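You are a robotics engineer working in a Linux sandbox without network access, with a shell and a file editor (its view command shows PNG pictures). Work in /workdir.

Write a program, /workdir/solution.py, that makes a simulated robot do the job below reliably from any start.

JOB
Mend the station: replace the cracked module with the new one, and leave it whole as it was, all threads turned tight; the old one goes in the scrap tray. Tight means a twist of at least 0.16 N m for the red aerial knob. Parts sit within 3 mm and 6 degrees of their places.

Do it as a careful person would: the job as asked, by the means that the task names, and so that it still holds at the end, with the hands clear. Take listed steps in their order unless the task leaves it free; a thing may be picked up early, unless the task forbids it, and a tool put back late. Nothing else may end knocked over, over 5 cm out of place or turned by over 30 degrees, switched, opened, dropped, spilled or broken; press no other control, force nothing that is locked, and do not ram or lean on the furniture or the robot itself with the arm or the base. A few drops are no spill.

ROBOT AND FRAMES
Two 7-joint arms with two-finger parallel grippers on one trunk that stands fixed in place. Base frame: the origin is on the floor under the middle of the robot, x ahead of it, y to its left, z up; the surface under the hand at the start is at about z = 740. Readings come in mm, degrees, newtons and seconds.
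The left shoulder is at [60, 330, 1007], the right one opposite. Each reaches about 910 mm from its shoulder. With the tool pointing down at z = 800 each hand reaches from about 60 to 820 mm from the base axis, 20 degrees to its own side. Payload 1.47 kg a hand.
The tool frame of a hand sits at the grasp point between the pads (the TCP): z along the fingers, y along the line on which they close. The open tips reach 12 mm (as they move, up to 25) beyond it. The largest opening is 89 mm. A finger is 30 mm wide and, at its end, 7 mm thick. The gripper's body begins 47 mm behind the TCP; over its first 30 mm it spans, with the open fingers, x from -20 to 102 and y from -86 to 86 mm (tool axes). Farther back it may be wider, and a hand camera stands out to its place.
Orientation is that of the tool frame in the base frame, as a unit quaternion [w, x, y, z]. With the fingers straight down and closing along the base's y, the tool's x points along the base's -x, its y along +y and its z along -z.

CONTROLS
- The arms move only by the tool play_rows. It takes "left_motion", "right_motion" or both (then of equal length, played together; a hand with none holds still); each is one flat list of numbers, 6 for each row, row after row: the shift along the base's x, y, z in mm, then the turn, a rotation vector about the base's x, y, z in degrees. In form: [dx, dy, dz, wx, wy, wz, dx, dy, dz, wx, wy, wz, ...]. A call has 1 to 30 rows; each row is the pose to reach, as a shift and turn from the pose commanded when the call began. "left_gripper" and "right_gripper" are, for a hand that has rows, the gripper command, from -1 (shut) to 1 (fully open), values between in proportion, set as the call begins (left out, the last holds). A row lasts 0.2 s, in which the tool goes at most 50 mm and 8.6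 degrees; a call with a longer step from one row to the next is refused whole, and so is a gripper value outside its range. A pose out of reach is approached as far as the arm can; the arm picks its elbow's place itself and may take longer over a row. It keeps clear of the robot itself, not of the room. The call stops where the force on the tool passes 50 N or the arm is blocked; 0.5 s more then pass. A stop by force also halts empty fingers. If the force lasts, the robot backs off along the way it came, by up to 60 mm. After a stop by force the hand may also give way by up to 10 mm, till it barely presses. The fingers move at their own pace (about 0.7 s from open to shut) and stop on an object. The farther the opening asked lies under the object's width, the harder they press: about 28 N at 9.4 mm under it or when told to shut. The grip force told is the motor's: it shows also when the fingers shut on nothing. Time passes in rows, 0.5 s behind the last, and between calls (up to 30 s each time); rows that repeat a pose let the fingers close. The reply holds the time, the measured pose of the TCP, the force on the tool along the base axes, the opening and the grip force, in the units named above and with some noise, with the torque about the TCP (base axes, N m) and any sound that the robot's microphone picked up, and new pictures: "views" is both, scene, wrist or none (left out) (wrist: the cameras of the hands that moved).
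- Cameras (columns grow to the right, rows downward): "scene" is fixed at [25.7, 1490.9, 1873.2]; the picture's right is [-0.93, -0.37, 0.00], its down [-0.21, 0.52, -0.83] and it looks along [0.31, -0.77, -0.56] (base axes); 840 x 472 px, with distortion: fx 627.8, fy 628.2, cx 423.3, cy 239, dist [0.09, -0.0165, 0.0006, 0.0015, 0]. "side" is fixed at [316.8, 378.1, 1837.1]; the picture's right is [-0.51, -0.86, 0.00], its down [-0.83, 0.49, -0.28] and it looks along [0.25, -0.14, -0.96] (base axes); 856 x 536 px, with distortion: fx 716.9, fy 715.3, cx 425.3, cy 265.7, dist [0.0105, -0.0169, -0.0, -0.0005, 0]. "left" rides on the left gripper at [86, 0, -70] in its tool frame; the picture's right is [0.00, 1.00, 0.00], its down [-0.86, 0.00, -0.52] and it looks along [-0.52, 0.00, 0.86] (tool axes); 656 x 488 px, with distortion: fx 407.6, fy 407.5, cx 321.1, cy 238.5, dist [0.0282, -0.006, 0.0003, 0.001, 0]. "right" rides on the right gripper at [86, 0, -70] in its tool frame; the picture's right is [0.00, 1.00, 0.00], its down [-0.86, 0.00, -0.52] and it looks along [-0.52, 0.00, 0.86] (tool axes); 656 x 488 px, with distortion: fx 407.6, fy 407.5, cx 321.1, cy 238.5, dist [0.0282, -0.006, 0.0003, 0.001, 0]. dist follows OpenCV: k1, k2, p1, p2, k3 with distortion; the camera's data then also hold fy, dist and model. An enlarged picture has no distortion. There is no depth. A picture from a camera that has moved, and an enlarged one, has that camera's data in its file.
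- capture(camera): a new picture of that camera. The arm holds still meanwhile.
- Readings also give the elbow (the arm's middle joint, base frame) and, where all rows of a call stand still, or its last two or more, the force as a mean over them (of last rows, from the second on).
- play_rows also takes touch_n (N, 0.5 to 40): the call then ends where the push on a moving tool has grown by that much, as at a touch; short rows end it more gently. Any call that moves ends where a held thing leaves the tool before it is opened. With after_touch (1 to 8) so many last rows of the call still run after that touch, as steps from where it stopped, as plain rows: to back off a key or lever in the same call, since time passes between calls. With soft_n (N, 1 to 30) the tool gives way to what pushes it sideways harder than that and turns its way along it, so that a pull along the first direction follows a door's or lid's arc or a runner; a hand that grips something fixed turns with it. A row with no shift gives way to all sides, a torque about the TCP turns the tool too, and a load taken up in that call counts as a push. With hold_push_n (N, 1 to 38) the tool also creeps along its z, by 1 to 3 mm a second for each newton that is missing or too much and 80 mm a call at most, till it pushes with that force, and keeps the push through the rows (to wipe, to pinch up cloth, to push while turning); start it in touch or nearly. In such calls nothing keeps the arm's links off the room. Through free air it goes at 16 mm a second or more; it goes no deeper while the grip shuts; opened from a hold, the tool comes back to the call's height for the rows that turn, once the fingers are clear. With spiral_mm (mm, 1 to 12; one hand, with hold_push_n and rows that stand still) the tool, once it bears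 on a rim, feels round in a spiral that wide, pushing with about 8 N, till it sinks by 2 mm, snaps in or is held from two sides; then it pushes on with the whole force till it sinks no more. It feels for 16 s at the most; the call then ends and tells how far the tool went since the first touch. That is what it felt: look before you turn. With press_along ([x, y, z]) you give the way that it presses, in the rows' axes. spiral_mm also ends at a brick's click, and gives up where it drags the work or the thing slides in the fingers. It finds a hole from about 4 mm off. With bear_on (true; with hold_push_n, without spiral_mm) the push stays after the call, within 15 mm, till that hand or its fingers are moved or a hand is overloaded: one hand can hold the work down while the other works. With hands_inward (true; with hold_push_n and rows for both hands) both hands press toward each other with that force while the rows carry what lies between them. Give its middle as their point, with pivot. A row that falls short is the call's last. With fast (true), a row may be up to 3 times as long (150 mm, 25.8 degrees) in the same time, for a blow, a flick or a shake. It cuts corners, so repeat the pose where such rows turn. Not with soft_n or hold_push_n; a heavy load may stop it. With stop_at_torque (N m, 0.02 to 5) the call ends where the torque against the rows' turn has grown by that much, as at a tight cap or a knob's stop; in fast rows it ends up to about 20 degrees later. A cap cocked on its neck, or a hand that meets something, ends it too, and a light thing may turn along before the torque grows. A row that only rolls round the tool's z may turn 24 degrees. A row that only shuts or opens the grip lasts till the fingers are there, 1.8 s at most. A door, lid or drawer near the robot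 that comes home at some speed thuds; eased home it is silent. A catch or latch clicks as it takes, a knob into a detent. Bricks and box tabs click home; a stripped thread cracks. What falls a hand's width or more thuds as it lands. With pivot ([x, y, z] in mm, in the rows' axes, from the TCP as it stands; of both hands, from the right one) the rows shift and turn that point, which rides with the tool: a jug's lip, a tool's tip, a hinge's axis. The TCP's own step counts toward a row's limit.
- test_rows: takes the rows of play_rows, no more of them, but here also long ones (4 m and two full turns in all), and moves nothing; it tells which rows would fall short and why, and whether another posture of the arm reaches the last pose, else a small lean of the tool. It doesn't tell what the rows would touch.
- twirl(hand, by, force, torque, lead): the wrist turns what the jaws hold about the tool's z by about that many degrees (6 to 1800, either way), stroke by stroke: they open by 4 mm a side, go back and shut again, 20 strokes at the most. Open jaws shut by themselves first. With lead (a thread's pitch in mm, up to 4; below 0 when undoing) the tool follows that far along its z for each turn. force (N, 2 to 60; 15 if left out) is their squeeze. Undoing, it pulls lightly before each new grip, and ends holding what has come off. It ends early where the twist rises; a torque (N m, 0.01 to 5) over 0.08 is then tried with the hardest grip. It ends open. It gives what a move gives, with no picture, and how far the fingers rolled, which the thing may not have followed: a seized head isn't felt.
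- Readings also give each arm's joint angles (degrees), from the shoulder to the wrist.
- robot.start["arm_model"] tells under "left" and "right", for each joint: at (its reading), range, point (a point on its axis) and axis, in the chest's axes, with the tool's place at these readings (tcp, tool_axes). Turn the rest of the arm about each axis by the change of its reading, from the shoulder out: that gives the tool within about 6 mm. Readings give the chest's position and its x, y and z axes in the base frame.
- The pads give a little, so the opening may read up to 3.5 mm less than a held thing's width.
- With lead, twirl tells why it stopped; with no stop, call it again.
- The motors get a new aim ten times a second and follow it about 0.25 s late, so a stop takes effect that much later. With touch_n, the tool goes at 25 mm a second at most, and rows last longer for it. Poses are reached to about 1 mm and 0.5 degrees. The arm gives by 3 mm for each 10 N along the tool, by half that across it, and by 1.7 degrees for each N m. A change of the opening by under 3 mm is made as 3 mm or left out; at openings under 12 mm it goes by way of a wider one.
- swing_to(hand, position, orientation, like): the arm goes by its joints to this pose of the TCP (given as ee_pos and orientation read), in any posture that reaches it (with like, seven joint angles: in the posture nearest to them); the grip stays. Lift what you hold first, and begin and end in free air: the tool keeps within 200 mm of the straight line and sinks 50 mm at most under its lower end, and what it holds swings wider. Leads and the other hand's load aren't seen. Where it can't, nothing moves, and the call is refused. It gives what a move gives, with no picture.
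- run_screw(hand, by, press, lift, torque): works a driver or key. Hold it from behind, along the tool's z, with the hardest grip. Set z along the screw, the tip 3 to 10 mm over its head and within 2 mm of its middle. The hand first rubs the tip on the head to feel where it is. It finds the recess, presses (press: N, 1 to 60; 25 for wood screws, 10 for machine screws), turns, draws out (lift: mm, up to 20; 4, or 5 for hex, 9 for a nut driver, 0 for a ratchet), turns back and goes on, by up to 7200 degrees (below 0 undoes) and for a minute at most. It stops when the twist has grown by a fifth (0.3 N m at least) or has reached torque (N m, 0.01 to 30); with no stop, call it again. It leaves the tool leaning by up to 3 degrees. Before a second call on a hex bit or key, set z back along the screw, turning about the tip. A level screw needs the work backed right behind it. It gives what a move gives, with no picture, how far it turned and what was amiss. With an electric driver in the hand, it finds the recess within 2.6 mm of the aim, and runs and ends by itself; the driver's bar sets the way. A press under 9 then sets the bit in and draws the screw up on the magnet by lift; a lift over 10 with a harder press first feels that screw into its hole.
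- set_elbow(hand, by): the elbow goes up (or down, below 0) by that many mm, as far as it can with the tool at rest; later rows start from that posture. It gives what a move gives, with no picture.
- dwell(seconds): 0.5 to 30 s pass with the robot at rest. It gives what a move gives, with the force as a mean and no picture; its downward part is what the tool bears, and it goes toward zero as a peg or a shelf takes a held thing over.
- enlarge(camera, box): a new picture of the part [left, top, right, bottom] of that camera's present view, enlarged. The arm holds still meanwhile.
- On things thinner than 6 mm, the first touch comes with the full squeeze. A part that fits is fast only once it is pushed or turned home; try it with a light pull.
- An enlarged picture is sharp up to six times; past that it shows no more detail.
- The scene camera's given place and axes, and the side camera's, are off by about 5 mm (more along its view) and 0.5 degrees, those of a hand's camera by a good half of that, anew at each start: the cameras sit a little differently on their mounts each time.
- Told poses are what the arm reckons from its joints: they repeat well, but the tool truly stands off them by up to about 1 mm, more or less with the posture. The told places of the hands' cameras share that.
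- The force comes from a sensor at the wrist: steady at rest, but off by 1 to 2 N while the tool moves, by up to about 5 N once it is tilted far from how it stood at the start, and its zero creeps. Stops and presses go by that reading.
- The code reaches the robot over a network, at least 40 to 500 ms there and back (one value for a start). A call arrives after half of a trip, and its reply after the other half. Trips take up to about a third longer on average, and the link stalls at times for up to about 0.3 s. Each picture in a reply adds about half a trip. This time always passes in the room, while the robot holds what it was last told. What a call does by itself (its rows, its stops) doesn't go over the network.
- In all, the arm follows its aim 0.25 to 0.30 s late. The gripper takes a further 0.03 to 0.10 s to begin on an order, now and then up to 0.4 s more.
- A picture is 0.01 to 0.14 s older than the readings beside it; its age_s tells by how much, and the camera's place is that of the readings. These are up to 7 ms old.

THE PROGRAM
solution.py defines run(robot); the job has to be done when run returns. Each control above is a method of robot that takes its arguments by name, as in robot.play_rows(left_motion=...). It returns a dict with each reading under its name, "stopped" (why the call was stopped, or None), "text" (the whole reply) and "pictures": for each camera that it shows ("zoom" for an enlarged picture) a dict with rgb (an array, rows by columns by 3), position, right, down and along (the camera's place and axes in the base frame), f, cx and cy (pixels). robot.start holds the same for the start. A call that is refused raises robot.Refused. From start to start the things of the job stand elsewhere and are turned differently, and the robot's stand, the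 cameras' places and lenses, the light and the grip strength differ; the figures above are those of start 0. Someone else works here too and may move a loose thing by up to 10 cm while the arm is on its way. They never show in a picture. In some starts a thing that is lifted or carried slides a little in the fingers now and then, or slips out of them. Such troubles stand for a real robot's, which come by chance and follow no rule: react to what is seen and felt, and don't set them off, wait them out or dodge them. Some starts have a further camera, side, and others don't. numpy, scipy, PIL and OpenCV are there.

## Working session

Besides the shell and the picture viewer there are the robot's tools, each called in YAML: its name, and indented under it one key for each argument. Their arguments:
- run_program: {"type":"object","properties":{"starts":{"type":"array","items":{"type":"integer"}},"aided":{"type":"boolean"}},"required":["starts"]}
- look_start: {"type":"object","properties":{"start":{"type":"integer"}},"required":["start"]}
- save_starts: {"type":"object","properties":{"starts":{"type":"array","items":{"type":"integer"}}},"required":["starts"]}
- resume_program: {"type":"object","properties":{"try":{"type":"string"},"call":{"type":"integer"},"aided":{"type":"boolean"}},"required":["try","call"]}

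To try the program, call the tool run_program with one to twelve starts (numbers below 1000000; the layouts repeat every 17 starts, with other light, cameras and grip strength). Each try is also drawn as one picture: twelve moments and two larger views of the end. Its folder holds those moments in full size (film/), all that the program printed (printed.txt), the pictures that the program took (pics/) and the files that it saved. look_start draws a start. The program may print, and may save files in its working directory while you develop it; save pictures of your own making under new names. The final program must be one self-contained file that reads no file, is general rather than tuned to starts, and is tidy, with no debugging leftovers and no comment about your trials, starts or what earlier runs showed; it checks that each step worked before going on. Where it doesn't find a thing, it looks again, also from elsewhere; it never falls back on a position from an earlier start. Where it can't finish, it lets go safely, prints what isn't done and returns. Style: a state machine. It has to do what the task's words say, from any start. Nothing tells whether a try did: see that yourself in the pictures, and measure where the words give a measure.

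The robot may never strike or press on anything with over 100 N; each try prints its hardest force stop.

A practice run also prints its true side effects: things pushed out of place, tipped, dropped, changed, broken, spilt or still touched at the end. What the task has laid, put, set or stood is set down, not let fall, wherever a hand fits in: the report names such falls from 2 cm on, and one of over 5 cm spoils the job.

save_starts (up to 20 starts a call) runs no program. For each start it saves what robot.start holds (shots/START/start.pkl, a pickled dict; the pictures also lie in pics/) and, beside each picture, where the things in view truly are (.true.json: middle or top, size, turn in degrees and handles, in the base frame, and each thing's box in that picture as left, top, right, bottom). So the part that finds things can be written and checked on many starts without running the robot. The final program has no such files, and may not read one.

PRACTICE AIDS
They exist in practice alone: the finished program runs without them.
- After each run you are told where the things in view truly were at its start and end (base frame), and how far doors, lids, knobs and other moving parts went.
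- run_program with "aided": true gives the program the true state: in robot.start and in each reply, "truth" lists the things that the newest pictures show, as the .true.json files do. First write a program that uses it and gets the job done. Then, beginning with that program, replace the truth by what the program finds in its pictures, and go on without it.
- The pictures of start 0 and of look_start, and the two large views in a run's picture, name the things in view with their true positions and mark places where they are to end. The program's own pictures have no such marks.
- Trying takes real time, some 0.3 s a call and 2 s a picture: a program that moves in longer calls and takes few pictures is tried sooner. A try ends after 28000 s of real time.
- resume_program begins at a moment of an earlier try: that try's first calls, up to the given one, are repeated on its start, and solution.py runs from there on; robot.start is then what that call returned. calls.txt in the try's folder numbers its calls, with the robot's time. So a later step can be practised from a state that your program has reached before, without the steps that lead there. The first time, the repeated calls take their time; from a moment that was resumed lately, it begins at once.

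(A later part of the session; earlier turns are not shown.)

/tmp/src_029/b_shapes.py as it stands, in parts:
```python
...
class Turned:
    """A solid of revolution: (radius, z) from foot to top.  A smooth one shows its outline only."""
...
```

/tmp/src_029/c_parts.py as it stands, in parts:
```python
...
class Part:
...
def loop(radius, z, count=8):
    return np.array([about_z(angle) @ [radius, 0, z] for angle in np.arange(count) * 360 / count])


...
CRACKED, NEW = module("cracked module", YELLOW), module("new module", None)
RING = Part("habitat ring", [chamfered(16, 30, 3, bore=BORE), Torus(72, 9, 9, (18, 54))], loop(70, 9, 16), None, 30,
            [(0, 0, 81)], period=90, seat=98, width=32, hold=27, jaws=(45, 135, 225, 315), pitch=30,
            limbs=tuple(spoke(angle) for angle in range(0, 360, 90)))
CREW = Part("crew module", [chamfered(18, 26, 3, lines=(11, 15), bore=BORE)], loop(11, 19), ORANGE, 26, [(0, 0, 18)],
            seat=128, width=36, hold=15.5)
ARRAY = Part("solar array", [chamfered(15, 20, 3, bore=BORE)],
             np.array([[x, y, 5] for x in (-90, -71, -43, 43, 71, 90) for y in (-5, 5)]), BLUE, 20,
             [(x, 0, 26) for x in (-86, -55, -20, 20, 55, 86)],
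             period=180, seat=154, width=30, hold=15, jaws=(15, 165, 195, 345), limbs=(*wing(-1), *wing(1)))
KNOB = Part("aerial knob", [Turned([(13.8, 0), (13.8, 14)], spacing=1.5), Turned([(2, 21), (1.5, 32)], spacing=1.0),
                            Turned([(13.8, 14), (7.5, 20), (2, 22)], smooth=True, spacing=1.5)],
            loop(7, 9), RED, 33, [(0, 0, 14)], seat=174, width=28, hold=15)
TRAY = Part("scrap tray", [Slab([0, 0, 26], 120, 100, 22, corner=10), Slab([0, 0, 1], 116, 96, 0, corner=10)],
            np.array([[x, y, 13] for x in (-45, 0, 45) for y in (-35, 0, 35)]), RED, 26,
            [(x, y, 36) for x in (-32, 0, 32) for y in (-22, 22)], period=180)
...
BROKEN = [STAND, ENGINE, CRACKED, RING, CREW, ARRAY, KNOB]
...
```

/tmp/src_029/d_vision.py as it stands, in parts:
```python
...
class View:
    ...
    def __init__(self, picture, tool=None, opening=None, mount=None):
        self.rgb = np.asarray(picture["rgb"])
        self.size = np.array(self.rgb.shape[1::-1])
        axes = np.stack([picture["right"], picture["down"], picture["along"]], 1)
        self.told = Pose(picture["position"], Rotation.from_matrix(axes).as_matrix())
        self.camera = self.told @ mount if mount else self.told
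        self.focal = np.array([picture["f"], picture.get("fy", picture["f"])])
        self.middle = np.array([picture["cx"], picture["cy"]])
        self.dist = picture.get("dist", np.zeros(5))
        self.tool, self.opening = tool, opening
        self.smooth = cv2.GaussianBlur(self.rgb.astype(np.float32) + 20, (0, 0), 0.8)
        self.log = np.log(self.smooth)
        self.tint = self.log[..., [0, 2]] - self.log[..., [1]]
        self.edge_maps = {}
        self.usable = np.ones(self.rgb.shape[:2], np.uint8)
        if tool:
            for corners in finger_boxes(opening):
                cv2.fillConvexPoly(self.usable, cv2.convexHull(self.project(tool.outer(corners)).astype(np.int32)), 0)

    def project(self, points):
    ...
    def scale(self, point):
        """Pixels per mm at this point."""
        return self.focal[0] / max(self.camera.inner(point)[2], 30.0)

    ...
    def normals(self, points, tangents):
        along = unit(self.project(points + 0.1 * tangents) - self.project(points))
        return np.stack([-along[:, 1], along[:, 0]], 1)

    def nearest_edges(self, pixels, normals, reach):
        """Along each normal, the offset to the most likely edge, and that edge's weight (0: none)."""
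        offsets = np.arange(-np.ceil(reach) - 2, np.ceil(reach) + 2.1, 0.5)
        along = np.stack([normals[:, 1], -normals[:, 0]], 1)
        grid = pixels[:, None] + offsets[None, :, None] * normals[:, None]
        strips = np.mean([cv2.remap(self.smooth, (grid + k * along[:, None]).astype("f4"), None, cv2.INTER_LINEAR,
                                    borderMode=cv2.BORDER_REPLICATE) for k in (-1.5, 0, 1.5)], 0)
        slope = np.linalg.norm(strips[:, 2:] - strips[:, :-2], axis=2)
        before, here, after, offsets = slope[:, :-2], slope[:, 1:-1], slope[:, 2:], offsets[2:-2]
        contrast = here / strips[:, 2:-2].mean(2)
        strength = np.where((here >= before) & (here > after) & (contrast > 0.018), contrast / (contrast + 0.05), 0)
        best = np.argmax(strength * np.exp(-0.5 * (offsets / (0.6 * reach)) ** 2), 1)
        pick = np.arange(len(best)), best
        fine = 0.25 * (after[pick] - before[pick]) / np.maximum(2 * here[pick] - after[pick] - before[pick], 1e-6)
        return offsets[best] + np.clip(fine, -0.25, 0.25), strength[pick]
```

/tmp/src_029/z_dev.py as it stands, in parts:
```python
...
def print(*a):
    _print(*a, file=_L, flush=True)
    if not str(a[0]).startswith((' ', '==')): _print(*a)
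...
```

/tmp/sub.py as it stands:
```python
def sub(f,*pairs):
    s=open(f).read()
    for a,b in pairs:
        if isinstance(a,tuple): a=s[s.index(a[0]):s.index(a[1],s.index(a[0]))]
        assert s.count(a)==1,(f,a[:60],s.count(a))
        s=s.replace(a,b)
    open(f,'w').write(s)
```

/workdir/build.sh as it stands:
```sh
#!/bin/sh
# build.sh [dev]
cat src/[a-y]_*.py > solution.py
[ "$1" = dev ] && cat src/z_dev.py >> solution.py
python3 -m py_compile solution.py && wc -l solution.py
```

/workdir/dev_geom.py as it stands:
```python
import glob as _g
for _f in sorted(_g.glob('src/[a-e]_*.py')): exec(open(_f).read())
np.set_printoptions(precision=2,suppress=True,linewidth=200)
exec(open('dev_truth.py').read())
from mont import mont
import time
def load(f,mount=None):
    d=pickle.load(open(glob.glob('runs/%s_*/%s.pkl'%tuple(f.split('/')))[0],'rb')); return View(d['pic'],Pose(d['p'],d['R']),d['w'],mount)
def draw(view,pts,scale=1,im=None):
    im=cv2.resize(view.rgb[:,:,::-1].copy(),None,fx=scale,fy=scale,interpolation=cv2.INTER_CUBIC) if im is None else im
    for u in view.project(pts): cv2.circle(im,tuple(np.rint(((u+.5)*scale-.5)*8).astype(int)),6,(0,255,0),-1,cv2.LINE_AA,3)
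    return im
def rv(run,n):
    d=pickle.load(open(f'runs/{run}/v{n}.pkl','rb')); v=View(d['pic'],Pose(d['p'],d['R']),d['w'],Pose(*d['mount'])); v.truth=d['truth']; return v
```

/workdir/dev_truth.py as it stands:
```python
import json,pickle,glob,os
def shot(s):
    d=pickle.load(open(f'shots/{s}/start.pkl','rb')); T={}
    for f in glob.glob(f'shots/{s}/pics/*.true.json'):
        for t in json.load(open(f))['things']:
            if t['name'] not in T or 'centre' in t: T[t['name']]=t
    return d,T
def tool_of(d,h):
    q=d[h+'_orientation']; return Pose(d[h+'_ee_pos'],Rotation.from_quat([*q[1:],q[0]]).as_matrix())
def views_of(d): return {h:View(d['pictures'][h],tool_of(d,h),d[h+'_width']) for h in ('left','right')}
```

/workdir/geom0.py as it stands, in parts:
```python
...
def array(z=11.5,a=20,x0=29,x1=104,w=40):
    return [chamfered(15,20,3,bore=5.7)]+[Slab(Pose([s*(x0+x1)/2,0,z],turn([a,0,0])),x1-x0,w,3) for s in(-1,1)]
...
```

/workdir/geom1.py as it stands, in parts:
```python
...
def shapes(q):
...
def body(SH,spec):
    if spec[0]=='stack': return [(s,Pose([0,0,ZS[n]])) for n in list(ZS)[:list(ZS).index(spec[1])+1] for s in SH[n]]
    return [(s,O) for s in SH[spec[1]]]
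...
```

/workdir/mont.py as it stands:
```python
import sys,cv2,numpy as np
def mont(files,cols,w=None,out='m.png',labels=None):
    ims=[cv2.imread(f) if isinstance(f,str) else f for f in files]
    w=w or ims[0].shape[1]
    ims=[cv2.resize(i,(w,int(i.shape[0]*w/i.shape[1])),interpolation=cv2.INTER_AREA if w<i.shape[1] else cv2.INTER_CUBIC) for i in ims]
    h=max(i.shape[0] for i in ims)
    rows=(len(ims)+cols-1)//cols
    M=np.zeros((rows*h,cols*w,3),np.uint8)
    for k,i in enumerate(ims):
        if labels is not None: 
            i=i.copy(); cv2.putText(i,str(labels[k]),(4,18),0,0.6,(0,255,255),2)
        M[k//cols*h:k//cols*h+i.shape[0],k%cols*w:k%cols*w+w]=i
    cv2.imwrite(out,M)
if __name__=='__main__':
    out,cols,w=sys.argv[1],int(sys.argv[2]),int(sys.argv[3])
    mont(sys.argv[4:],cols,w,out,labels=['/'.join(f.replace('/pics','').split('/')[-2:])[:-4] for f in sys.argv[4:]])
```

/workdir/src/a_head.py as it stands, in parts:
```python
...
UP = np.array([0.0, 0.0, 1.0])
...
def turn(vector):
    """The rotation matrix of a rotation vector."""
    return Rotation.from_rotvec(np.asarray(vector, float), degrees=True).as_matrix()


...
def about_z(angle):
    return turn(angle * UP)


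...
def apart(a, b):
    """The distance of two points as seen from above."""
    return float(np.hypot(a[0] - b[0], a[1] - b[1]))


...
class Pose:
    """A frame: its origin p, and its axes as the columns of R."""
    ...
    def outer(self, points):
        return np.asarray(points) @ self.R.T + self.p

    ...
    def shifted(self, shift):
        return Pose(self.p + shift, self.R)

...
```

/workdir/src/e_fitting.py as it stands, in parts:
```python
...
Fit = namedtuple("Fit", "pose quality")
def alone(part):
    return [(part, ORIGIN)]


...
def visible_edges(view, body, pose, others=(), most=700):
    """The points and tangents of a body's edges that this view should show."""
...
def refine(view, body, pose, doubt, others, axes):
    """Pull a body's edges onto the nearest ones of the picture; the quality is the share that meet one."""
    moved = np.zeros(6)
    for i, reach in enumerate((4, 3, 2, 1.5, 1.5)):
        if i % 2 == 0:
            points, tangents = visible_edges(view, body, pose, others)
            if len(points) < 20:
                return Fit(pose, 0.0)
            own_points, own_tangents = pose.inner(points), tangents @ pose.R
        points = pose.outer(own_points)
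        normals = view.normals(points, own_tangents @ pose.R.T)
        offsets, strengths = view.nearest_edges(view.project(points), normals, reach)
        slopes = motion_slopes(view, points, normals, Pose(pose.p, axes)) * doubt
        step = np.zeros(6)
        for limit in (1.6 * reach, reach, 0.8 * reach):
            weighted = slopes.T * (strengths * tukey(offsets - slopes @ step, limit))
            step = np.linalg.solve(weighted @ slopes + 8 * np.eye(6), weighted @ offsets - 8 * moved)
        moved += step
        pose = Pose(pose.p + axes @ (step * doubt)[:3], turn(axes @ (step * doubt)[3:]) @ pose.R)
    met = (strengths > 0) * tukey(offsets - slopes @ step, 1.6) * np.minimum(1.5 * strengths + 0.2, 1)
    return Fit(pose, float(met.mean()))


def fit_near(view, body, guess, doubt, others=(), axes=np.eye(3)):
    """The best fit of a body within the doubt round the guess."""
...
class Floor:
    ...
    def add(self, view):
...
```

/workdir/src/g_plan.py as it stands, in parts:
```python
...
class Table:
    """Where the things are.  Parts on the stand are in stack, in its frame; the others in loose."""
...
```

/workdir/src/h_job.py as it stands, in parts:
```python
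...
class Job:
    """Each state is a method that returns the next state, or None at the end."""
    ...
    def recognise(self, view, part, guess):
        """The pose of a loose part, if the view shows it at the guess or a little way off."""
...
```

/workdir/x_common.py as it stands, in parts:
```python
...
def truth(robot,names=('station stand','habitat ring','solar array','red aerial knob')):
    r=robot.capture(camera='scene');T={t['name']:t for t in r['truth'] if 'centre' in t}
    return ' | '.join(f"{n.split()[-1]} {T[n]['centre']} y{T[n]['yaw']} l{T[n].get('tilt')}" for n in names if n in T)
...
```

```bash
cd /workdir && nproc && cat > trec.py <<'E'
import os; os.environ['OMP_NUM_THREADS']=os.environ['OPENBLAS_NUM_THREADS']='1'
exec(open('dev_geom.py').read())
for f in ('f_hand','g_plan','h_job'): exec(open(f'src/{f}.py').read())
import re,sys
from multiprocessing import Pool
cv2.setNumThreads(1)
P={'aerial':KNOB,'solar':ARRAY,'crew':CREW,'habitat':RING,'new':NEW,'cracked':CRACKED,'scrap':TRAY}
TN={'stand': 'station stand', 'aerial knob': 'red aerial knob'}
def one(run):
    out=[];state=None;seen=set();j=Job.__new__(Job);j.table=T=Table()
    for n in range(1,9): T.floor.add(rv(run,n))
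    for l in open(f'runs/{run}/log.txt'):
        if l.startswith('=='): state=l.split()[1]
        m=re.match(r'\s+fit v(\d+) ([a-z]+)1 q(\S+) p\S+ @(\S+) (\S+) (\S+) y(\S+) l(\S+) mv (\S+) (\S+) (\S+) r \S+ \S+ (\S+)',l)
        if not m or not state.startswith(('fetch','find')) or (m[1],m[2]) in seen or len(seen)>22: continue
        seen.add((m[1],m[2])); x=[float(a) for a in m.groups()[2:]]; part=P[m[2]]
        if x[5]>50: continue
        v=rv(run,int(m[1])); s=v.truth['station stand']['centre']; T.stand=Pose([*s[:2],748])
        T.stack={p:Pose(p.seat*UP,about_z(v.truth[TN.get(p.name,p.name)]['yaw'])) for p in BROKEN+[NEW] if p is not part and apart(v.truth.get(TN.get(p.name,p.name),{'centre':[0,0]})['centre'],s)<6}
        guess=Pose(np.array(x[1:4])-x[6:9],about_z(x[4]-x[9])); t0=time.time()
        pose=j.recognise(v,part,guess); t=v.truth[TN.get(part.name,part.name)]
        if pose is None: out.append((run,m[1],m[2],None,apart(guess.p,t['centre']),0,0)); continue
        c=pose.outer((13.25 if part is RING else part.height/2)*UP)
        out.append((run,m[1],m[2],c-t['centre'],apart(guess.p,t['centre']),pose.lean,time.time()-t0))
    return out
if __name__=='__main__':
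    runs=[d[5:] for p in sys.argv[1:] for d in sorted(glob.glob(f'runs/{p}*'))]
    with Pool(os.cpu_count()) as p: R=sum(p.map(one,runs,1),[])
    for r in R:
        if r[3] is None or np.hypot(*r[3][:2])>3.2 or abs(r[3][2])>2.5 or r[5]>2: print(*r[:4],'moved %.0f lean %.1f'%r[4:6])
    print(len(R),'mean time',np.mean([r[6] for r in R]))
E
time python3 trec.py 028 029
```

```text
2
028_start1 25 new [7.08 2.01 1.38] moved 52 lean 0.4
028_start10 8 scrap [ 0.04  0.69 -0.98] moved 7 lean 5.3
028_start10 9 new [-4.31 -5.28  1.05] moved 9 lean 17.4
028_start10 25 new [-0.49 -1.71  0.12] moved 13 lean 14.0
028_start10 26 new [ 0.07 -1.82  0.41] moved 5 lean 14.0
028_start11 9 new [1.95 1.45 1.33] moved 8 lean 11.4
028_start11 25 new [ 1.97  0.69 -0.04] moved 6 lean 11.6
028_start12 8 scrap [ 0.51  0.82 -2.9 ] moved 2 lean 4.1
028_start12 9 new [1.74 0.53 0.62] moved 2 lean 17.0
028_start12 25 new [1.55 0.39 0.11] moved 8 lean 16.7
028_start15 37 aerial [-0.1  -0.31 -2.89] moved 2 lean 0.2
028_start16 8 scrap [ 0.43 -3.19 -5.22] moved 2 lean 0.5
028_start16 9 new [-6.08 -3.26 -0.18] moved 1 lean 18.2
028_start16 25 new [-0.69  0.68  0.75] moved 11 lean 13.9
028_start16 26 new [-1.    0.62  0.07] moved 4 lean 14.2
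028_start2 8 scrap [-1.61 -1.05 -2.02] moved 5 lean 4.7
028_start2 9 new [239.37 232.8   14.06] moved 332 lean 12.7
028_start3 8 scrap [-0.73  3.31  0.49] moved 5 lean 2.7
028_start3 9 new [-0.24  1.61  1.19] moved 3 lean 14.4
028_start3 25 new [-0.4   1.33  0.66] moved 5 lean 14.3
028_start7 65 scrap [-0.82  3.19  2.28] moved 9 lean 1.9
028_start7 68 cracked None moved 800 lean 0.0
028_start9 8 scrap [ 0.74  1.1  -3.28] moved 6 lean 4.5
029_start17 42 aerial [-1.21  0.76 -0.93] moved 2 lean 3.1
029_start18 34 crew None moved 88 lean 0.0
029_start18 44 aerial [-0.44 -0.63 -2.34] moved 2 lean 2.5
029_start18 45 aerial [ 0.11 -0.19 -0.67] moved 0 lean 3.1
029_start19 8 scrap [-1.73 -0.99 -3.7 ] moved 3 lean 0.7
029_start20 8 scrap [ 0.92  1.62 -2.31] moved 3 lean 5.3
029_start20 9 new [-3.12 -2.3   2.05] moved 5 lean 18.2
029_start20 27 new [0.75 1.78 0.18] moved 6 lean 14.0
029_start20 28 new [1.08 1.34 0.4 ] moved 6 lean 14.3
029_start20 43 aerial [1.45 1.68 0.18] moved 1 lean 2.9
029_start20 44 aerial [4.13 2.17 1.63] moved 3 lean 0.1
029_start21 8 scrap [0.93 1.86 0.19] moved 7 lean 2.1
029_start21 42 aerial [ 0.32 -1.18 -0.83] moved 0 lean 3.1
029_start22 8 scrap [-0.8   0.9  -3.28] moved 6 lean 4.6
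029_start22 43 aerial [-0.21  1.7  -0.67] moved 1 lean 2.3
029_start4 8 scrap [ 0.38  4.13 -0.11] moved 8 lean 0.3
029_start4 9 new [-0.41  0.9   0.79] moved 4 lean 3.0
029_start6 8 scrap [-0.65 -4.04  0.06] moved 5 lean 0.5
029_start7 8 scrap [ 1.9  -0.18 -3.27] moved 7 lean 0.7
029_start8 43 aerial [ 0.38  1.27 -0.56] moved 1 lean 2.0
029_start8 44 aerial [ 2.21 -2.81  1.5 ] moved 1 lean 4.8
275 mean time 2.955755384618586
real	7m39.221s
user	14m3.134s
sys	0m12.282s
```

```bash
cd /workdir && for a in "028_start2 9" "029_start20 44" "029_start20 43" "029_start8 44" "028_start1 25"; do set -- $a; echo $a; grep "fit v$2 " runs/$1/log.txt | sed 's/  */ /g' | cut -c1-130 | head -8; done; cat > /tmp/k2.py <<'E'
exec(open('dev_geom.py').read())
ims=[rv('028_start2',9).rgb, rv('029_start20',44).rgb, rv('029_start8',44).rgb, rv('028_start1',25).rgb]
a=np.vstack([np.hstack(ims[:2]),np.hstack(ims[2:])])
cv2.imwrite('/tmp/m1.png',a[:,:,::-1])
E
python3 /tmp/k2.py
```

```text
028_start2 9
 fit v9 new1 q0.36 p0.4 @622.8 258.0 747.7 y0.1 l4.6 mv -2.3 1.8 -0.3 r 3.4 3.0 0.0 | T 244.8 222.8 7.7 y33.1 l0
 fit v9 new1 q0.35 p1.0 @556.9 245.4 745.3 y0.0 l0.8 mv 0.0 0.9 0.3 r 0.4 0.8 0.0 | T 178.2 211.3 5.2 y33.0 l0
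 fit v9 new1 q0.43 p0.6 @620.0 254.8 754.8 y-3.8 l28.1 mv -17.9 -21.5 9.8 r -23.7 15.0 -0.7 | T 246.1 228.7 12.4 y29.2 l0
 fit v9 new1 q0.33 p0.9 @604.8 391.1 746.2 y-0.1 l3.6 mv 1.9 1.9 1.2 r 3.1 -1.9 -0.0 | T 225.2 356.1 6.2 y32.9 l0
029_start20 44
 fit v44 aerial1 q0.64 p1.0 @382.8 161.1 740.8 y-83.2 l0.2 mv 1.6 -0.1 0.8 r -0.0 0.2 0.0 | T 3.8 2.1 1.3 y112.8 l0
 fit v44 aerial1 q0.64 p1.0 @379.9 160.3 738.5 y-83.2 l3.4 mv -1.3 -0.9 -1.1 r -0.6 -0.7 0.0 | T -0.0 0.9 -1.1 y112.8 l0
 fit v44 aerial1 q0.64 p1.0 @382.8 161.0 740.8 y-83.2 l0.7 mv -0.6 -0.1 0.8 r -0.3 0.7 0.0 | T 4.0 2.1 1.3 y112.8 l0
 fit v44 aerial1 q0.68 p1.0 @382.1 160.9 742.1 y-83.2 l2.3 mv -1.3 -0.3 -2.9 r 1.0 -2.1 -0.0 | T 2.5 1.6 2.5 y112.8 l0
029_start20 43
 fit v43 aerial1 q0.64 p1.0 @380.8 161.1 739.2 y-83.2 l2.2 mv 0.6 1.5 -0.8 r 1.6 -1.5 0.0 | T 1.4 1.7 -0.3 y112.8 l0
 fit v43 aerial1 q0.67 p1.0 @381.2 161.2 739.6 y-83.2 l3.1 mv 0.9 1.6 -0.4 r 1.8 -2.5 -0.0 | T 1.4 1.7 0.1 y112.8 l0
029_start8 44
 fit v44 aerial1 q0.59 p1.0 @349.8 204.8 739.0 y-74.8 l2.4 mv -0.1 0.1 -1.0 r -1.9 -1.5 0.0 | T 0.4 1.3 -0.5 y88.2 l0
 fit v44 aerial1 q0.58 p1.0 @349.8 204.8 739.0 y-74.8 l2.4 mv -0.1 0.1 -0.4 r -0.8 0.0 -0.0 | T 0.4 1.4 -0.6 y88.2 l0
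 fit v44 aerial1 q0.58 p1.0 @349.8 204.7 739.2 y-74.8 l2.3 mv -3.0 7.4 -0.8 r -1.8 -1.4 -0.0 | T 0.5 1.2 -0.4 y88.2 l0
 fit v44 aerial1 q0.60 p1.0 @350.7 202.4 741.2 y-74.8 l4.9 mv -2.1 5.1 -3.8 r 4.5 1.8 -0.0 | T 2.3 -2.9 1.6 y88.2 l0
 fit v44 aerial1 q0.52 p1.0 @348.0 206.3 747.4 y-41.1 l56.1 mv 2.3 7.9 -11.6 r -17.8 -30.8 -21.2 | T 5.8 -9.5 0.6 y121.9 l0
 fit v44 aerial1 q0.44 p1.0 @350.5 194.5 750.0 y-164.5 l94.2 mv -4.3 10.9 -9.0 r -0.4 21.4 28.2 | T 0.2 6.9 -7.2 y-1.5 l0
 fit v44 aerial1 q0.44 p1.0 @356.4 204.7 743.0 y-123.9 l34.9 mv -10.5 -10.4 -16.0 r -41.1 37.7 15.9 | T 3.7 -8.0 0.6 y39.1 l0
028_start1 25
 fit v25 new1 q0.25 p0.9 @560.7 -11.3 746.6 y0.0 l4.0 mv -4.8 7.7 -1.7 r -1.6 -3.8 -0.0 | T 45.3 17.1 -1.5 y-97.0 l1
 fit v25 new1 q0.82 p1.0 @521.1 -25.6 749.3 y-0.0 l0.9 mv 6.1 4.5 4.3 r 0.8 -0.3 -0.0 | T 7.0 2.1 1.3 y-97.0 l1
 fit v25 new1 q0.29 p1.0 @560.3 -14.6 746.0 y0.3 l9.3 mv 3.7 -2.8 1.0 r -5.3 -7.6 -0.1 | T 43.6 15.2 -2.3 y-96.7 l1
 fit v25 new1 q0.26 p0.6 @498.1 -141.3 743.7 y-0.0 l0.6 mv -3.0 -2.7 -1.3 r -0.3 0.5 -0.0 | T -15.7 -113.3 -4.3 y-97.0 l1
```

View /tmp/m1.png

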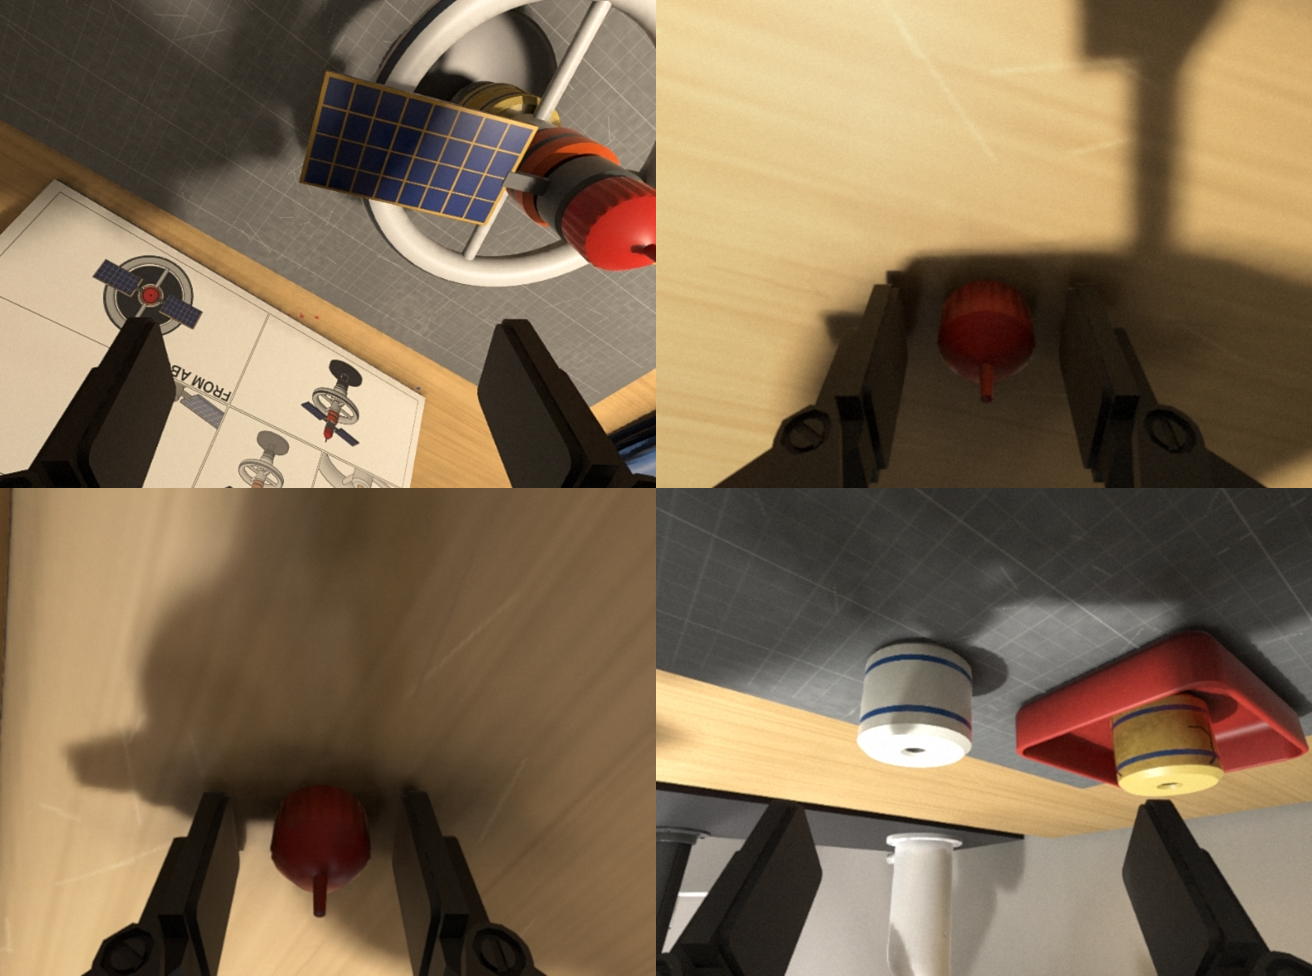

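```bash
cd /workdir && cat > /tmp/k3.py <<'E'
exec(open('dev_geom.py').read())
tiles=[]
def tile(v,pose,part=KNOB,others=[],r=70):
    f=refine(v,alone(part),pose,np.array([.2,.2,.2,0,0,0.]),others,np.eye(3))
    p,t=visible_edges(v,alone(part),f.pose,others); n=v.normals(p,t); o,st=v.nearest_edges(v.project(p),n,1.5)
    c=v.project(pose.outer(14*UP)); s=4
    im=cv2.resize((255*(v.rgb[:,:,::-1]/255.)**0.55).astype('u1'),None,fx=s,fy=s,interpolation=cv2.INTER_CUBIC)
    for u,a,b in zip(v.project(p),o,st): cv2.circle(im,tuple(np.rint(((u+.5)*s-.5)).astype(int)),2,(0,255,0) if b>0 and abs(a)<1 else (255,0,0),-1)
    print(round(f.quality,2),len(p))
    return cv2.resize(cv2.getRectSubPix(im,(2*r*s,2*r*s),tuple(c*s)),(430,430))
v=rv('029_start20',44); tiles+=[tile(v,Pose([382.8,161.1,740.8])),tile(v,Pose([379.9,160.3,738.5],turn([1.2,-3.2,0])))]
v=rv('029_start4',42); tiles+=[tile(v,Pose([365.9,59.2,741.9],turn([-2.6,0.2,0]))),tile(v,Pose([365.4,55.1,738.7],turn([2.7,-.6,0])))]
v=rv('029_start8',44); tiles+=[tile(v,Pose([350.7,202.4,741.2],turn([4.5,1.8,0]))),tile(v,Pose([349.8,204.8,739.0],turn([-1.9,-1.5,0])))]
cv2.imwrite('/tmp/m1.png',np.vstack([np.hstack(tiles[0::2]),np.hstack(tiles[1::2])]))
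E
python3 /tmp/k3.py
```

```text
0.65 185
0.64 181
0.6 179
0.61 180
0.59 178
0.59 179
```

View /tmp/m1.png

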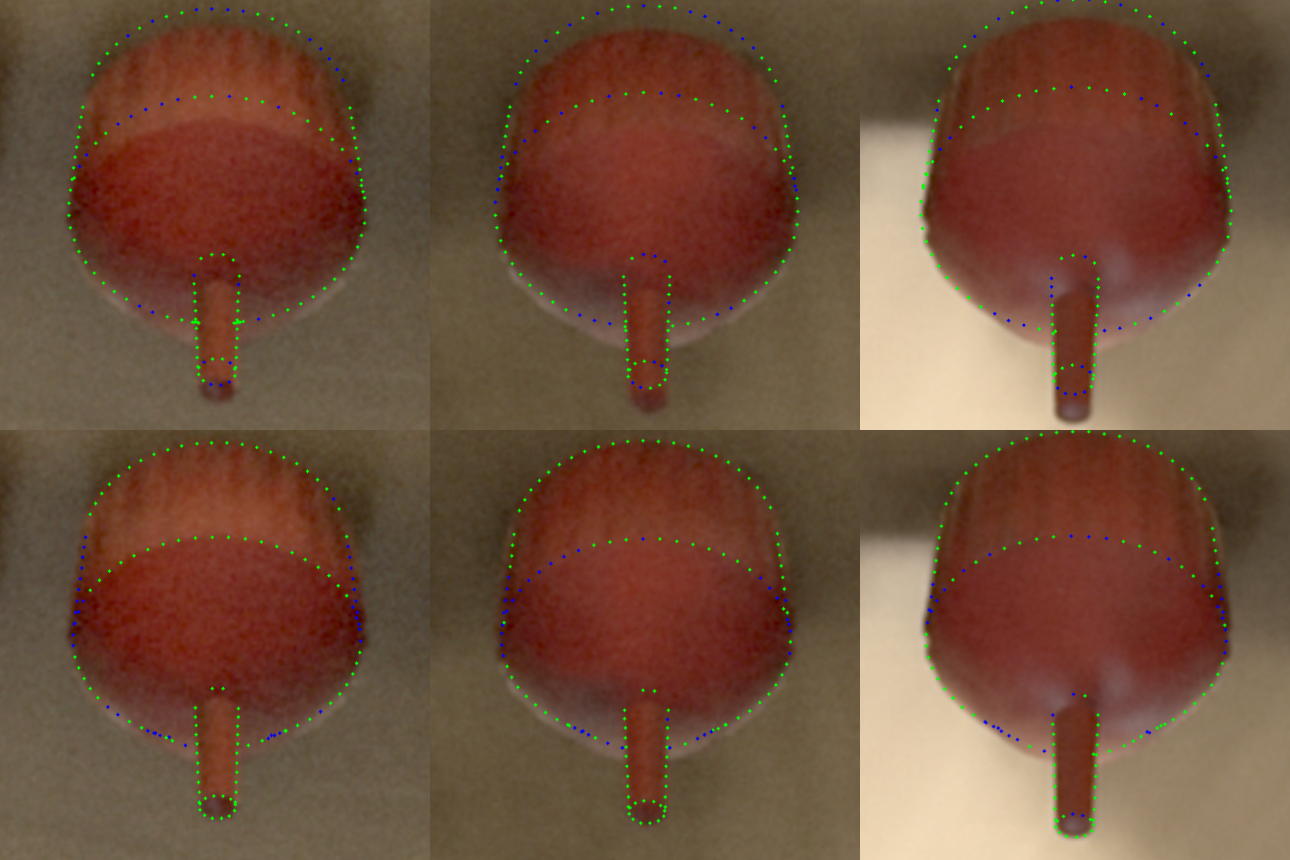

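```bash
cd /workdir && cat > /tmp/k4.py <<'E'
import os; os.environ['OMP_NUM_THREADS']=os.environ['OPENBLAS_NUM_THREADS']='1'
exec(open('dev_geom.py').read())
items=pickle.load(open('/tmp/knobviews.pkl','rb'))
V=[]
for run,n in items:
    v=rv(run,n); t=v.truth['red aerial knob']; pose=Pose(np.array(t['centre'])-16.5*UP)
    if v.scale(pose.p)>2.6 and not t.get('tilt') and (pose.p[2]<760 or len(V)%2):
        V.append([v,pose])
V=V[::2][:22]; print(len(V))
def make(x):
    R,c,h,rm,zm,zt,r0,r1,tip=x
    return replace(KNOB,shapes=[Turned([(R-c,0),(R,1.0),(R,h)],spacing=1.5) if 0 else Turned([(R-c,0),(R,h)],spacing=1.5),Turned([(r0,zt-0.5),(r1,tip)],spacing=1.0),Turned([(R,h),(rm,zm),(r0,zt)],smooth=True,spacing=1.5)])
x=np.array([13.8,0,14,7.5,20,22,2,1.5,32.])
for it in V: it[1]=fit_near(it[0],alone(make(x)),it[1],(2,2,1,0,0,0)).pose
def obj(x,keep=False):
    k=alone(make(x)); qs=[]
    for it in V:
        f=refine(it[0],k,it[1],np.array([1,1,1.,1,1,0]),[],np.eye(3)); qs.append(f.quality)
        if keep: it[1]=Pose(f.pose.p)
    return np.mean(qs)
best=obj(x,True); print(best)
for step in (0.5,0.5,0.25,0.25):
    for i in (0,1,2,4,5,6,7,8):
        for s in (1,-1):
            while True:
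                y=x.copy(); y[i]+=s*step*(0.5 if i in(6,7) else 1); q=obj(y)
                if q>best+0.001: x,best=y,q
                else: break
    best=obj(x,True); print(x,round(best,3),flush=True)
print(np.mean([it[1].p+16.5*UP-it[0].truth['red aerial knob']['centre'] for it in V],0),[round(it[1].p[2],1) for it in V if it[1].p[2]<760])
E
time python3 /tmp/k4.py
```

```text
10
0.5618047931464394
[13.8 -0.5 14.   7.5 20.5 22.5  2.   1.5 32. ] 0.66
[13.8 -0.5 14.   7.5 20.5 22.5  2.   1.5 32. ] 0.675
[13.8  -0.5  14.    7.5  20.5  22.5   1.88  1.5  32.  ] 0.68
[13.8  -0.5  14.    7.5  20.5  22.5   1.88  1.5  32.  ] 0.677
[-0.03  0.64  0.18] [np.float64(739.7), np.float64(739.8), np.float64(739.5), np.float64(739.6), np.float64(739.7), np.float64(740.3), np.float64(740.1), np.float64(739.3), np.float64(747.7), np.float64(739.3)]
real	0m26.646s
user	0m25.206s
sys	0m0.965s
```

```bash
cd /workdir && cat > /tmp/e31.py <<'E'
exec(open('/tmp/sub.py').read())
sub('src/d_vision.py',
 ('''        self.edge_maps = {}
''','''        self.grain = np.median(np.linalg.norm(np.diff(self.smooth[::4], axis=1), axis=2))
        self.edge_maps = {}
'''),
 ('''        contrast = here / strips[:, 2:-2].mean(2)
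''','''        contrast = np.sqrt(np.maximum(here ** 2 - (KG * self.grain) ** 2, 0)) / strips[:, 2:-2].mean(2)
'''))
E
python3 /tmp/e31.py; cat > /tmp/k5.py <<'E'
import os; os.environ['OMP_NUM_THREADS']=os.environ['OPENBLAS_NUM_THREADS']='1'
exec(open('dev_geom.py').read())
import re
KNOB.shapes[:]=[Turned([(14.3,0),(13.9,14)],spacing=1.5),Turned([(1.9,22),(1.5,32)],spacing=1.0),Turned([(13.9,14),(7.5,20.5),(1.9,22.5)],smooth=True,spacing=1.5)]
P={'aerial':KNOB,'solar':ARRAY,'crew':CREW,'habitat':RING,'new':NEW,'cracked':CRACKED,'scrap':TRAY}
rng=np.random.default_rng(0); R={}; G=[]
KG=0
for d in sorted(glob.glob('runs/02[89]_*')):
    best={}
    for l in open(d+'/log.txt'):
        m=re.match(r'\s+fit v(\d+) ([a-z]+)1 q(\S+) p\S+ @(\S+) (\S+) (\S+) y(\S+) l(\S+) .*T (\S+) (\S+) (\S+)',l)
        if not m or m[2] not in P: continue
        x=[float(a) for a in m.groups()[2:]]
        if x[5]<4 and np.linalg.norm(x[6:])<2.8 and (x[3]<760 or 950<x[3]<965) and x[0]>best.get((m[1],m[2]),[0])[0]: best[m[1],m[2]]=x
    for (n,name),x in best.items():
        if rng.random()>(0.5 if name=='aerial' else 0.25): continue
        v=rv(d[5:],int(n)); part=P[name]; KG=1; G.append(v.grain)
        pose=Pose(x[1:4],about_z(x[4])); db=np.array([3,3,2,3,3,3. if part.period else 0])
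        pose=fit_near(v,alone(part),pose,db).pose
        sh=[about_z(a)@[r,0,0] for a,r in zip(rng.uniform(0,360,8),rng.uniform(4,15,8))]; row=[]
        for KG in (0,1,1.5,2):
            row.append([refine(v,alone(part),pose,db,[],np.eye(3)).quality,max(f.quality*(apart(f.pose.p,pose.p)>2.5) for f in (refine(v,alone(part),pose.shifted(s),db,[],np.eye(3)) for s in sh))])
        R.setdefault(name,[]).append(row)
print('grain',np.percentile(G,[0,50,100]))
for k,a in R.items():
    a=np.array(a); print(k,len(a))
    for i in range(4): print('   true',np.percentile(a[:,i,0],[0,10,50]),'false',np.percentile(a[:,i,1],[50,90,100]),'gap',np.percentile(a[:,i,0]-a[:,i,1],[0,50]))
E
time python3 /tmp/k5.py
```

```text
grain [0.66 1.14 2.22]
new 18
   true [0.66 0.73 0.82] false [0.35 0.46 0.49] gap [0.35 0.43]
   true [0.65 0.73 0.82] false [0.32 0.45 0.49] gap [0.34 0.44]
   true [0.65 0.72 0.82] false [0.3  0.43 0.49] gap [0.36 0.47]
   true [0.65 0.72 0.81] false [0.3  0.44 0.51] gap [0.35 0.45]
aerial 42
   true [0.57 0.65 0.73] false [0.38 0.48 0.49] gap [0.21 0.33]
   true [0.58 0.62 0.73] false [0.31 0.41 0.46] gap [0.23 0.4 ]
   true [0.57 0.61 0.71] false [0.27 0.39 0.43] gap [0.25 0.41]
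   true [0.55 0.59 0.69] false [0.24 0.35 0.41] gap [0.27 0.42]
crew 18
   true [0.78 0.8  0.86] false [0.27 0.39 0.41] gap [0.44 0.57]
   true [0.77 0.79 0.86] false [0.25 0.28 0.32] gap [0.45 0.6 ]
   true [0.77 0.78 0.85] false [0.23 0.27 0.28] gap [0.48 0.61]
   true [0.76 0.78 0.83] false [0.22 0.25 0.26] gap [0.5 0.6]
solar 39
   true [0.63 0.71 0.76] false [0.4  0.54 0.57] gap [0.18 0.32]
   true [0.63 0.7  0.76] false [0.37 0.51 0.55] gap [0.2  0.35]
   true [0.62 0.69 0.76] false [0.37 0.5  0.54] gap [0.22 0.36]
   true [0.62 0.67 0.75] false [0.36 0.49 0.52] gap [0.22 0.36]
habitat 15
   true [0.78 0.8  0.84] false [0.34 0.38 0.43] gap [0.41 0.5 ]
   true [0.78 0.8  0.84] false [0.33 0.37 0.41] gap [0.43 0.51]
   true [0.77 0.79 0.84] false [0.32 0.35 0.41] gap [0.44 0.51]
   true [0.77 0.79 0.83] false [0.31 0.34 0.4 ] gap [0.44 0.52]
scrap 6
   true [0.75 0.78 0.87] false [0.77 0.87 0.9 ] gap [0.01 0.06]
   true [0.75 0.77 0.87] false [0.77 0.87 0.9 ] gap [0.03 0.06]
   true [0.75 0.78 0.86] false [0.78 0.86 0.9 ] gap [0.04 0.06]
   true [0.75 0.77 0.86] false [0.79 0.88 0.9 ] gap [0.03 0.08]
cracked 6
   true [0.6  0.63 0.73] false [0.3  0.36 0.39] gap [0.21 0.43]
   true [0.6  0.63 0.73] false [0.25 0.3  0.31] gap [0.37 0.44]
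   true [0.59 0.62 0.72] false [0.24 0.28 0.3 ] gap [0.39 0.45]
   true [0.58 0.61 0.71] false [0.23 0.3  0.34] gap [0.37 0.44]
real	4m18.446s
user	4m9.462s
sys	0m2.714s
```

```bash
cd /workdir && cat > /tmp/e32.py <<'E'
exec(open('/tmp/sub.py').read())
sub('src/d_vision.py',("(KG * self.grain)","(1.5 * self.grain)"))
sub('src/c_parts.py',(('KNOB = Part(','            loop(7, 9)'),'''KNOB = Part("aerial knob", [Turned([(14.3, 0), (13.9, 14)], spacing=1.5), Turned([(1.9, 22), (1.5, 32)], spacing=1.0),
                            Turned([(13.9, 14), (7.5, 20.5), (1.9, 22.5)], smooth=True, spacing=1.5)],
'''))
E
python3 /tmp/e32.py; cat > /tmp/k6.py <<'E'
src=open('trec.py').read().split("if __name__")[0]
src=src.replace("if x[5]>50: continue","if x[5]>50 or int(m[1]) not in WANT[run]: continue")
exec(src)
WANT={'028_start2':[9],'029_start20':[43,44],'029_start8':[43,44],'029_start4':[41,42],'029_start7':[45,46,47],'029_start5':[37,38],'029_start18':[44,45]}
_f=fit_near
def fit_near(view,body,guess,doubt,others=(),axes=np.eye(3)):
    f=_f(view,body,guess,doubt,others,axes)
    if body[0][0] is NEW: print('   ',f.pose.p,round(f.pose.lean),round(f.quality,2),len(visible_edges(view,body,f.pose,others)[0]),len(visible_edges(view,body,f.pose)[0]))
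    return f
for r in WANT:
    for o in one(r): print(*o[:4],'moved %.0f lean %.1f'%o[4:6])
E
python3 /tmp/k6.py
```

```text
    [609.64 262.59 749.48] 0 0.63 29 225
    [621.93 269.25 754.53] 13 0.89 20 147
028_start2 9 new [239.27 232.71  14.03] moved 332 lean 12.9
029_start20 43 aerial [ 0.74  1.38 -1.08] moved 1 lean 0.2
029_start20 44 aerial [0.44 1.06 0.08] moved 3 lean 0.3
029_start8 43 aerial [-0.03  2.04 -1.84] moved 1 lean 0.4
029_start8 44 aerial [ 0.3   1.21 -0.02] moved 1 lean 0.0
029_start4 41 aerial [-0.07  0.5  -0.72] moved 2 lean 0.3
029_start4 42 aerial [0.24 0.91 0.34] moved 2 lean 0.1
029_start7 45 aerial [1.   3.16 2.84] moved 1 lean 0.0
029_start7 46 aerial [ 0.2   1.03 -0.1 ] moved 3 lean 0.7
029_start5 37 solar [ 0.71 -0.66  0.66] moved 2 lean 0.7
029_start5 38 solar [ 0.84 -0.63  0.99] moved 1 lean 0.6
029_start18 44 aerial [-0.89 -0.95 -2.77] moved 2 lean 1.5
029_start18 45 aerial [ 0.27 -0.16  0.05] moved 0 lean 0.5
```

```bash
cd /workdir && cat > /tmp/e33.py <<'E'
exec(open('/tmp/sub.py').read())
sub('src/e_fitting.py',("    return Fit(pose, float(met.mean()))","    return Fit(pose, float(met.sum() / max(len(met), 70)))      # a few edges prove little"))
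E
python3 /tmp/e33.py; ./build.sh dev
```

```text
1799 solution.py
```

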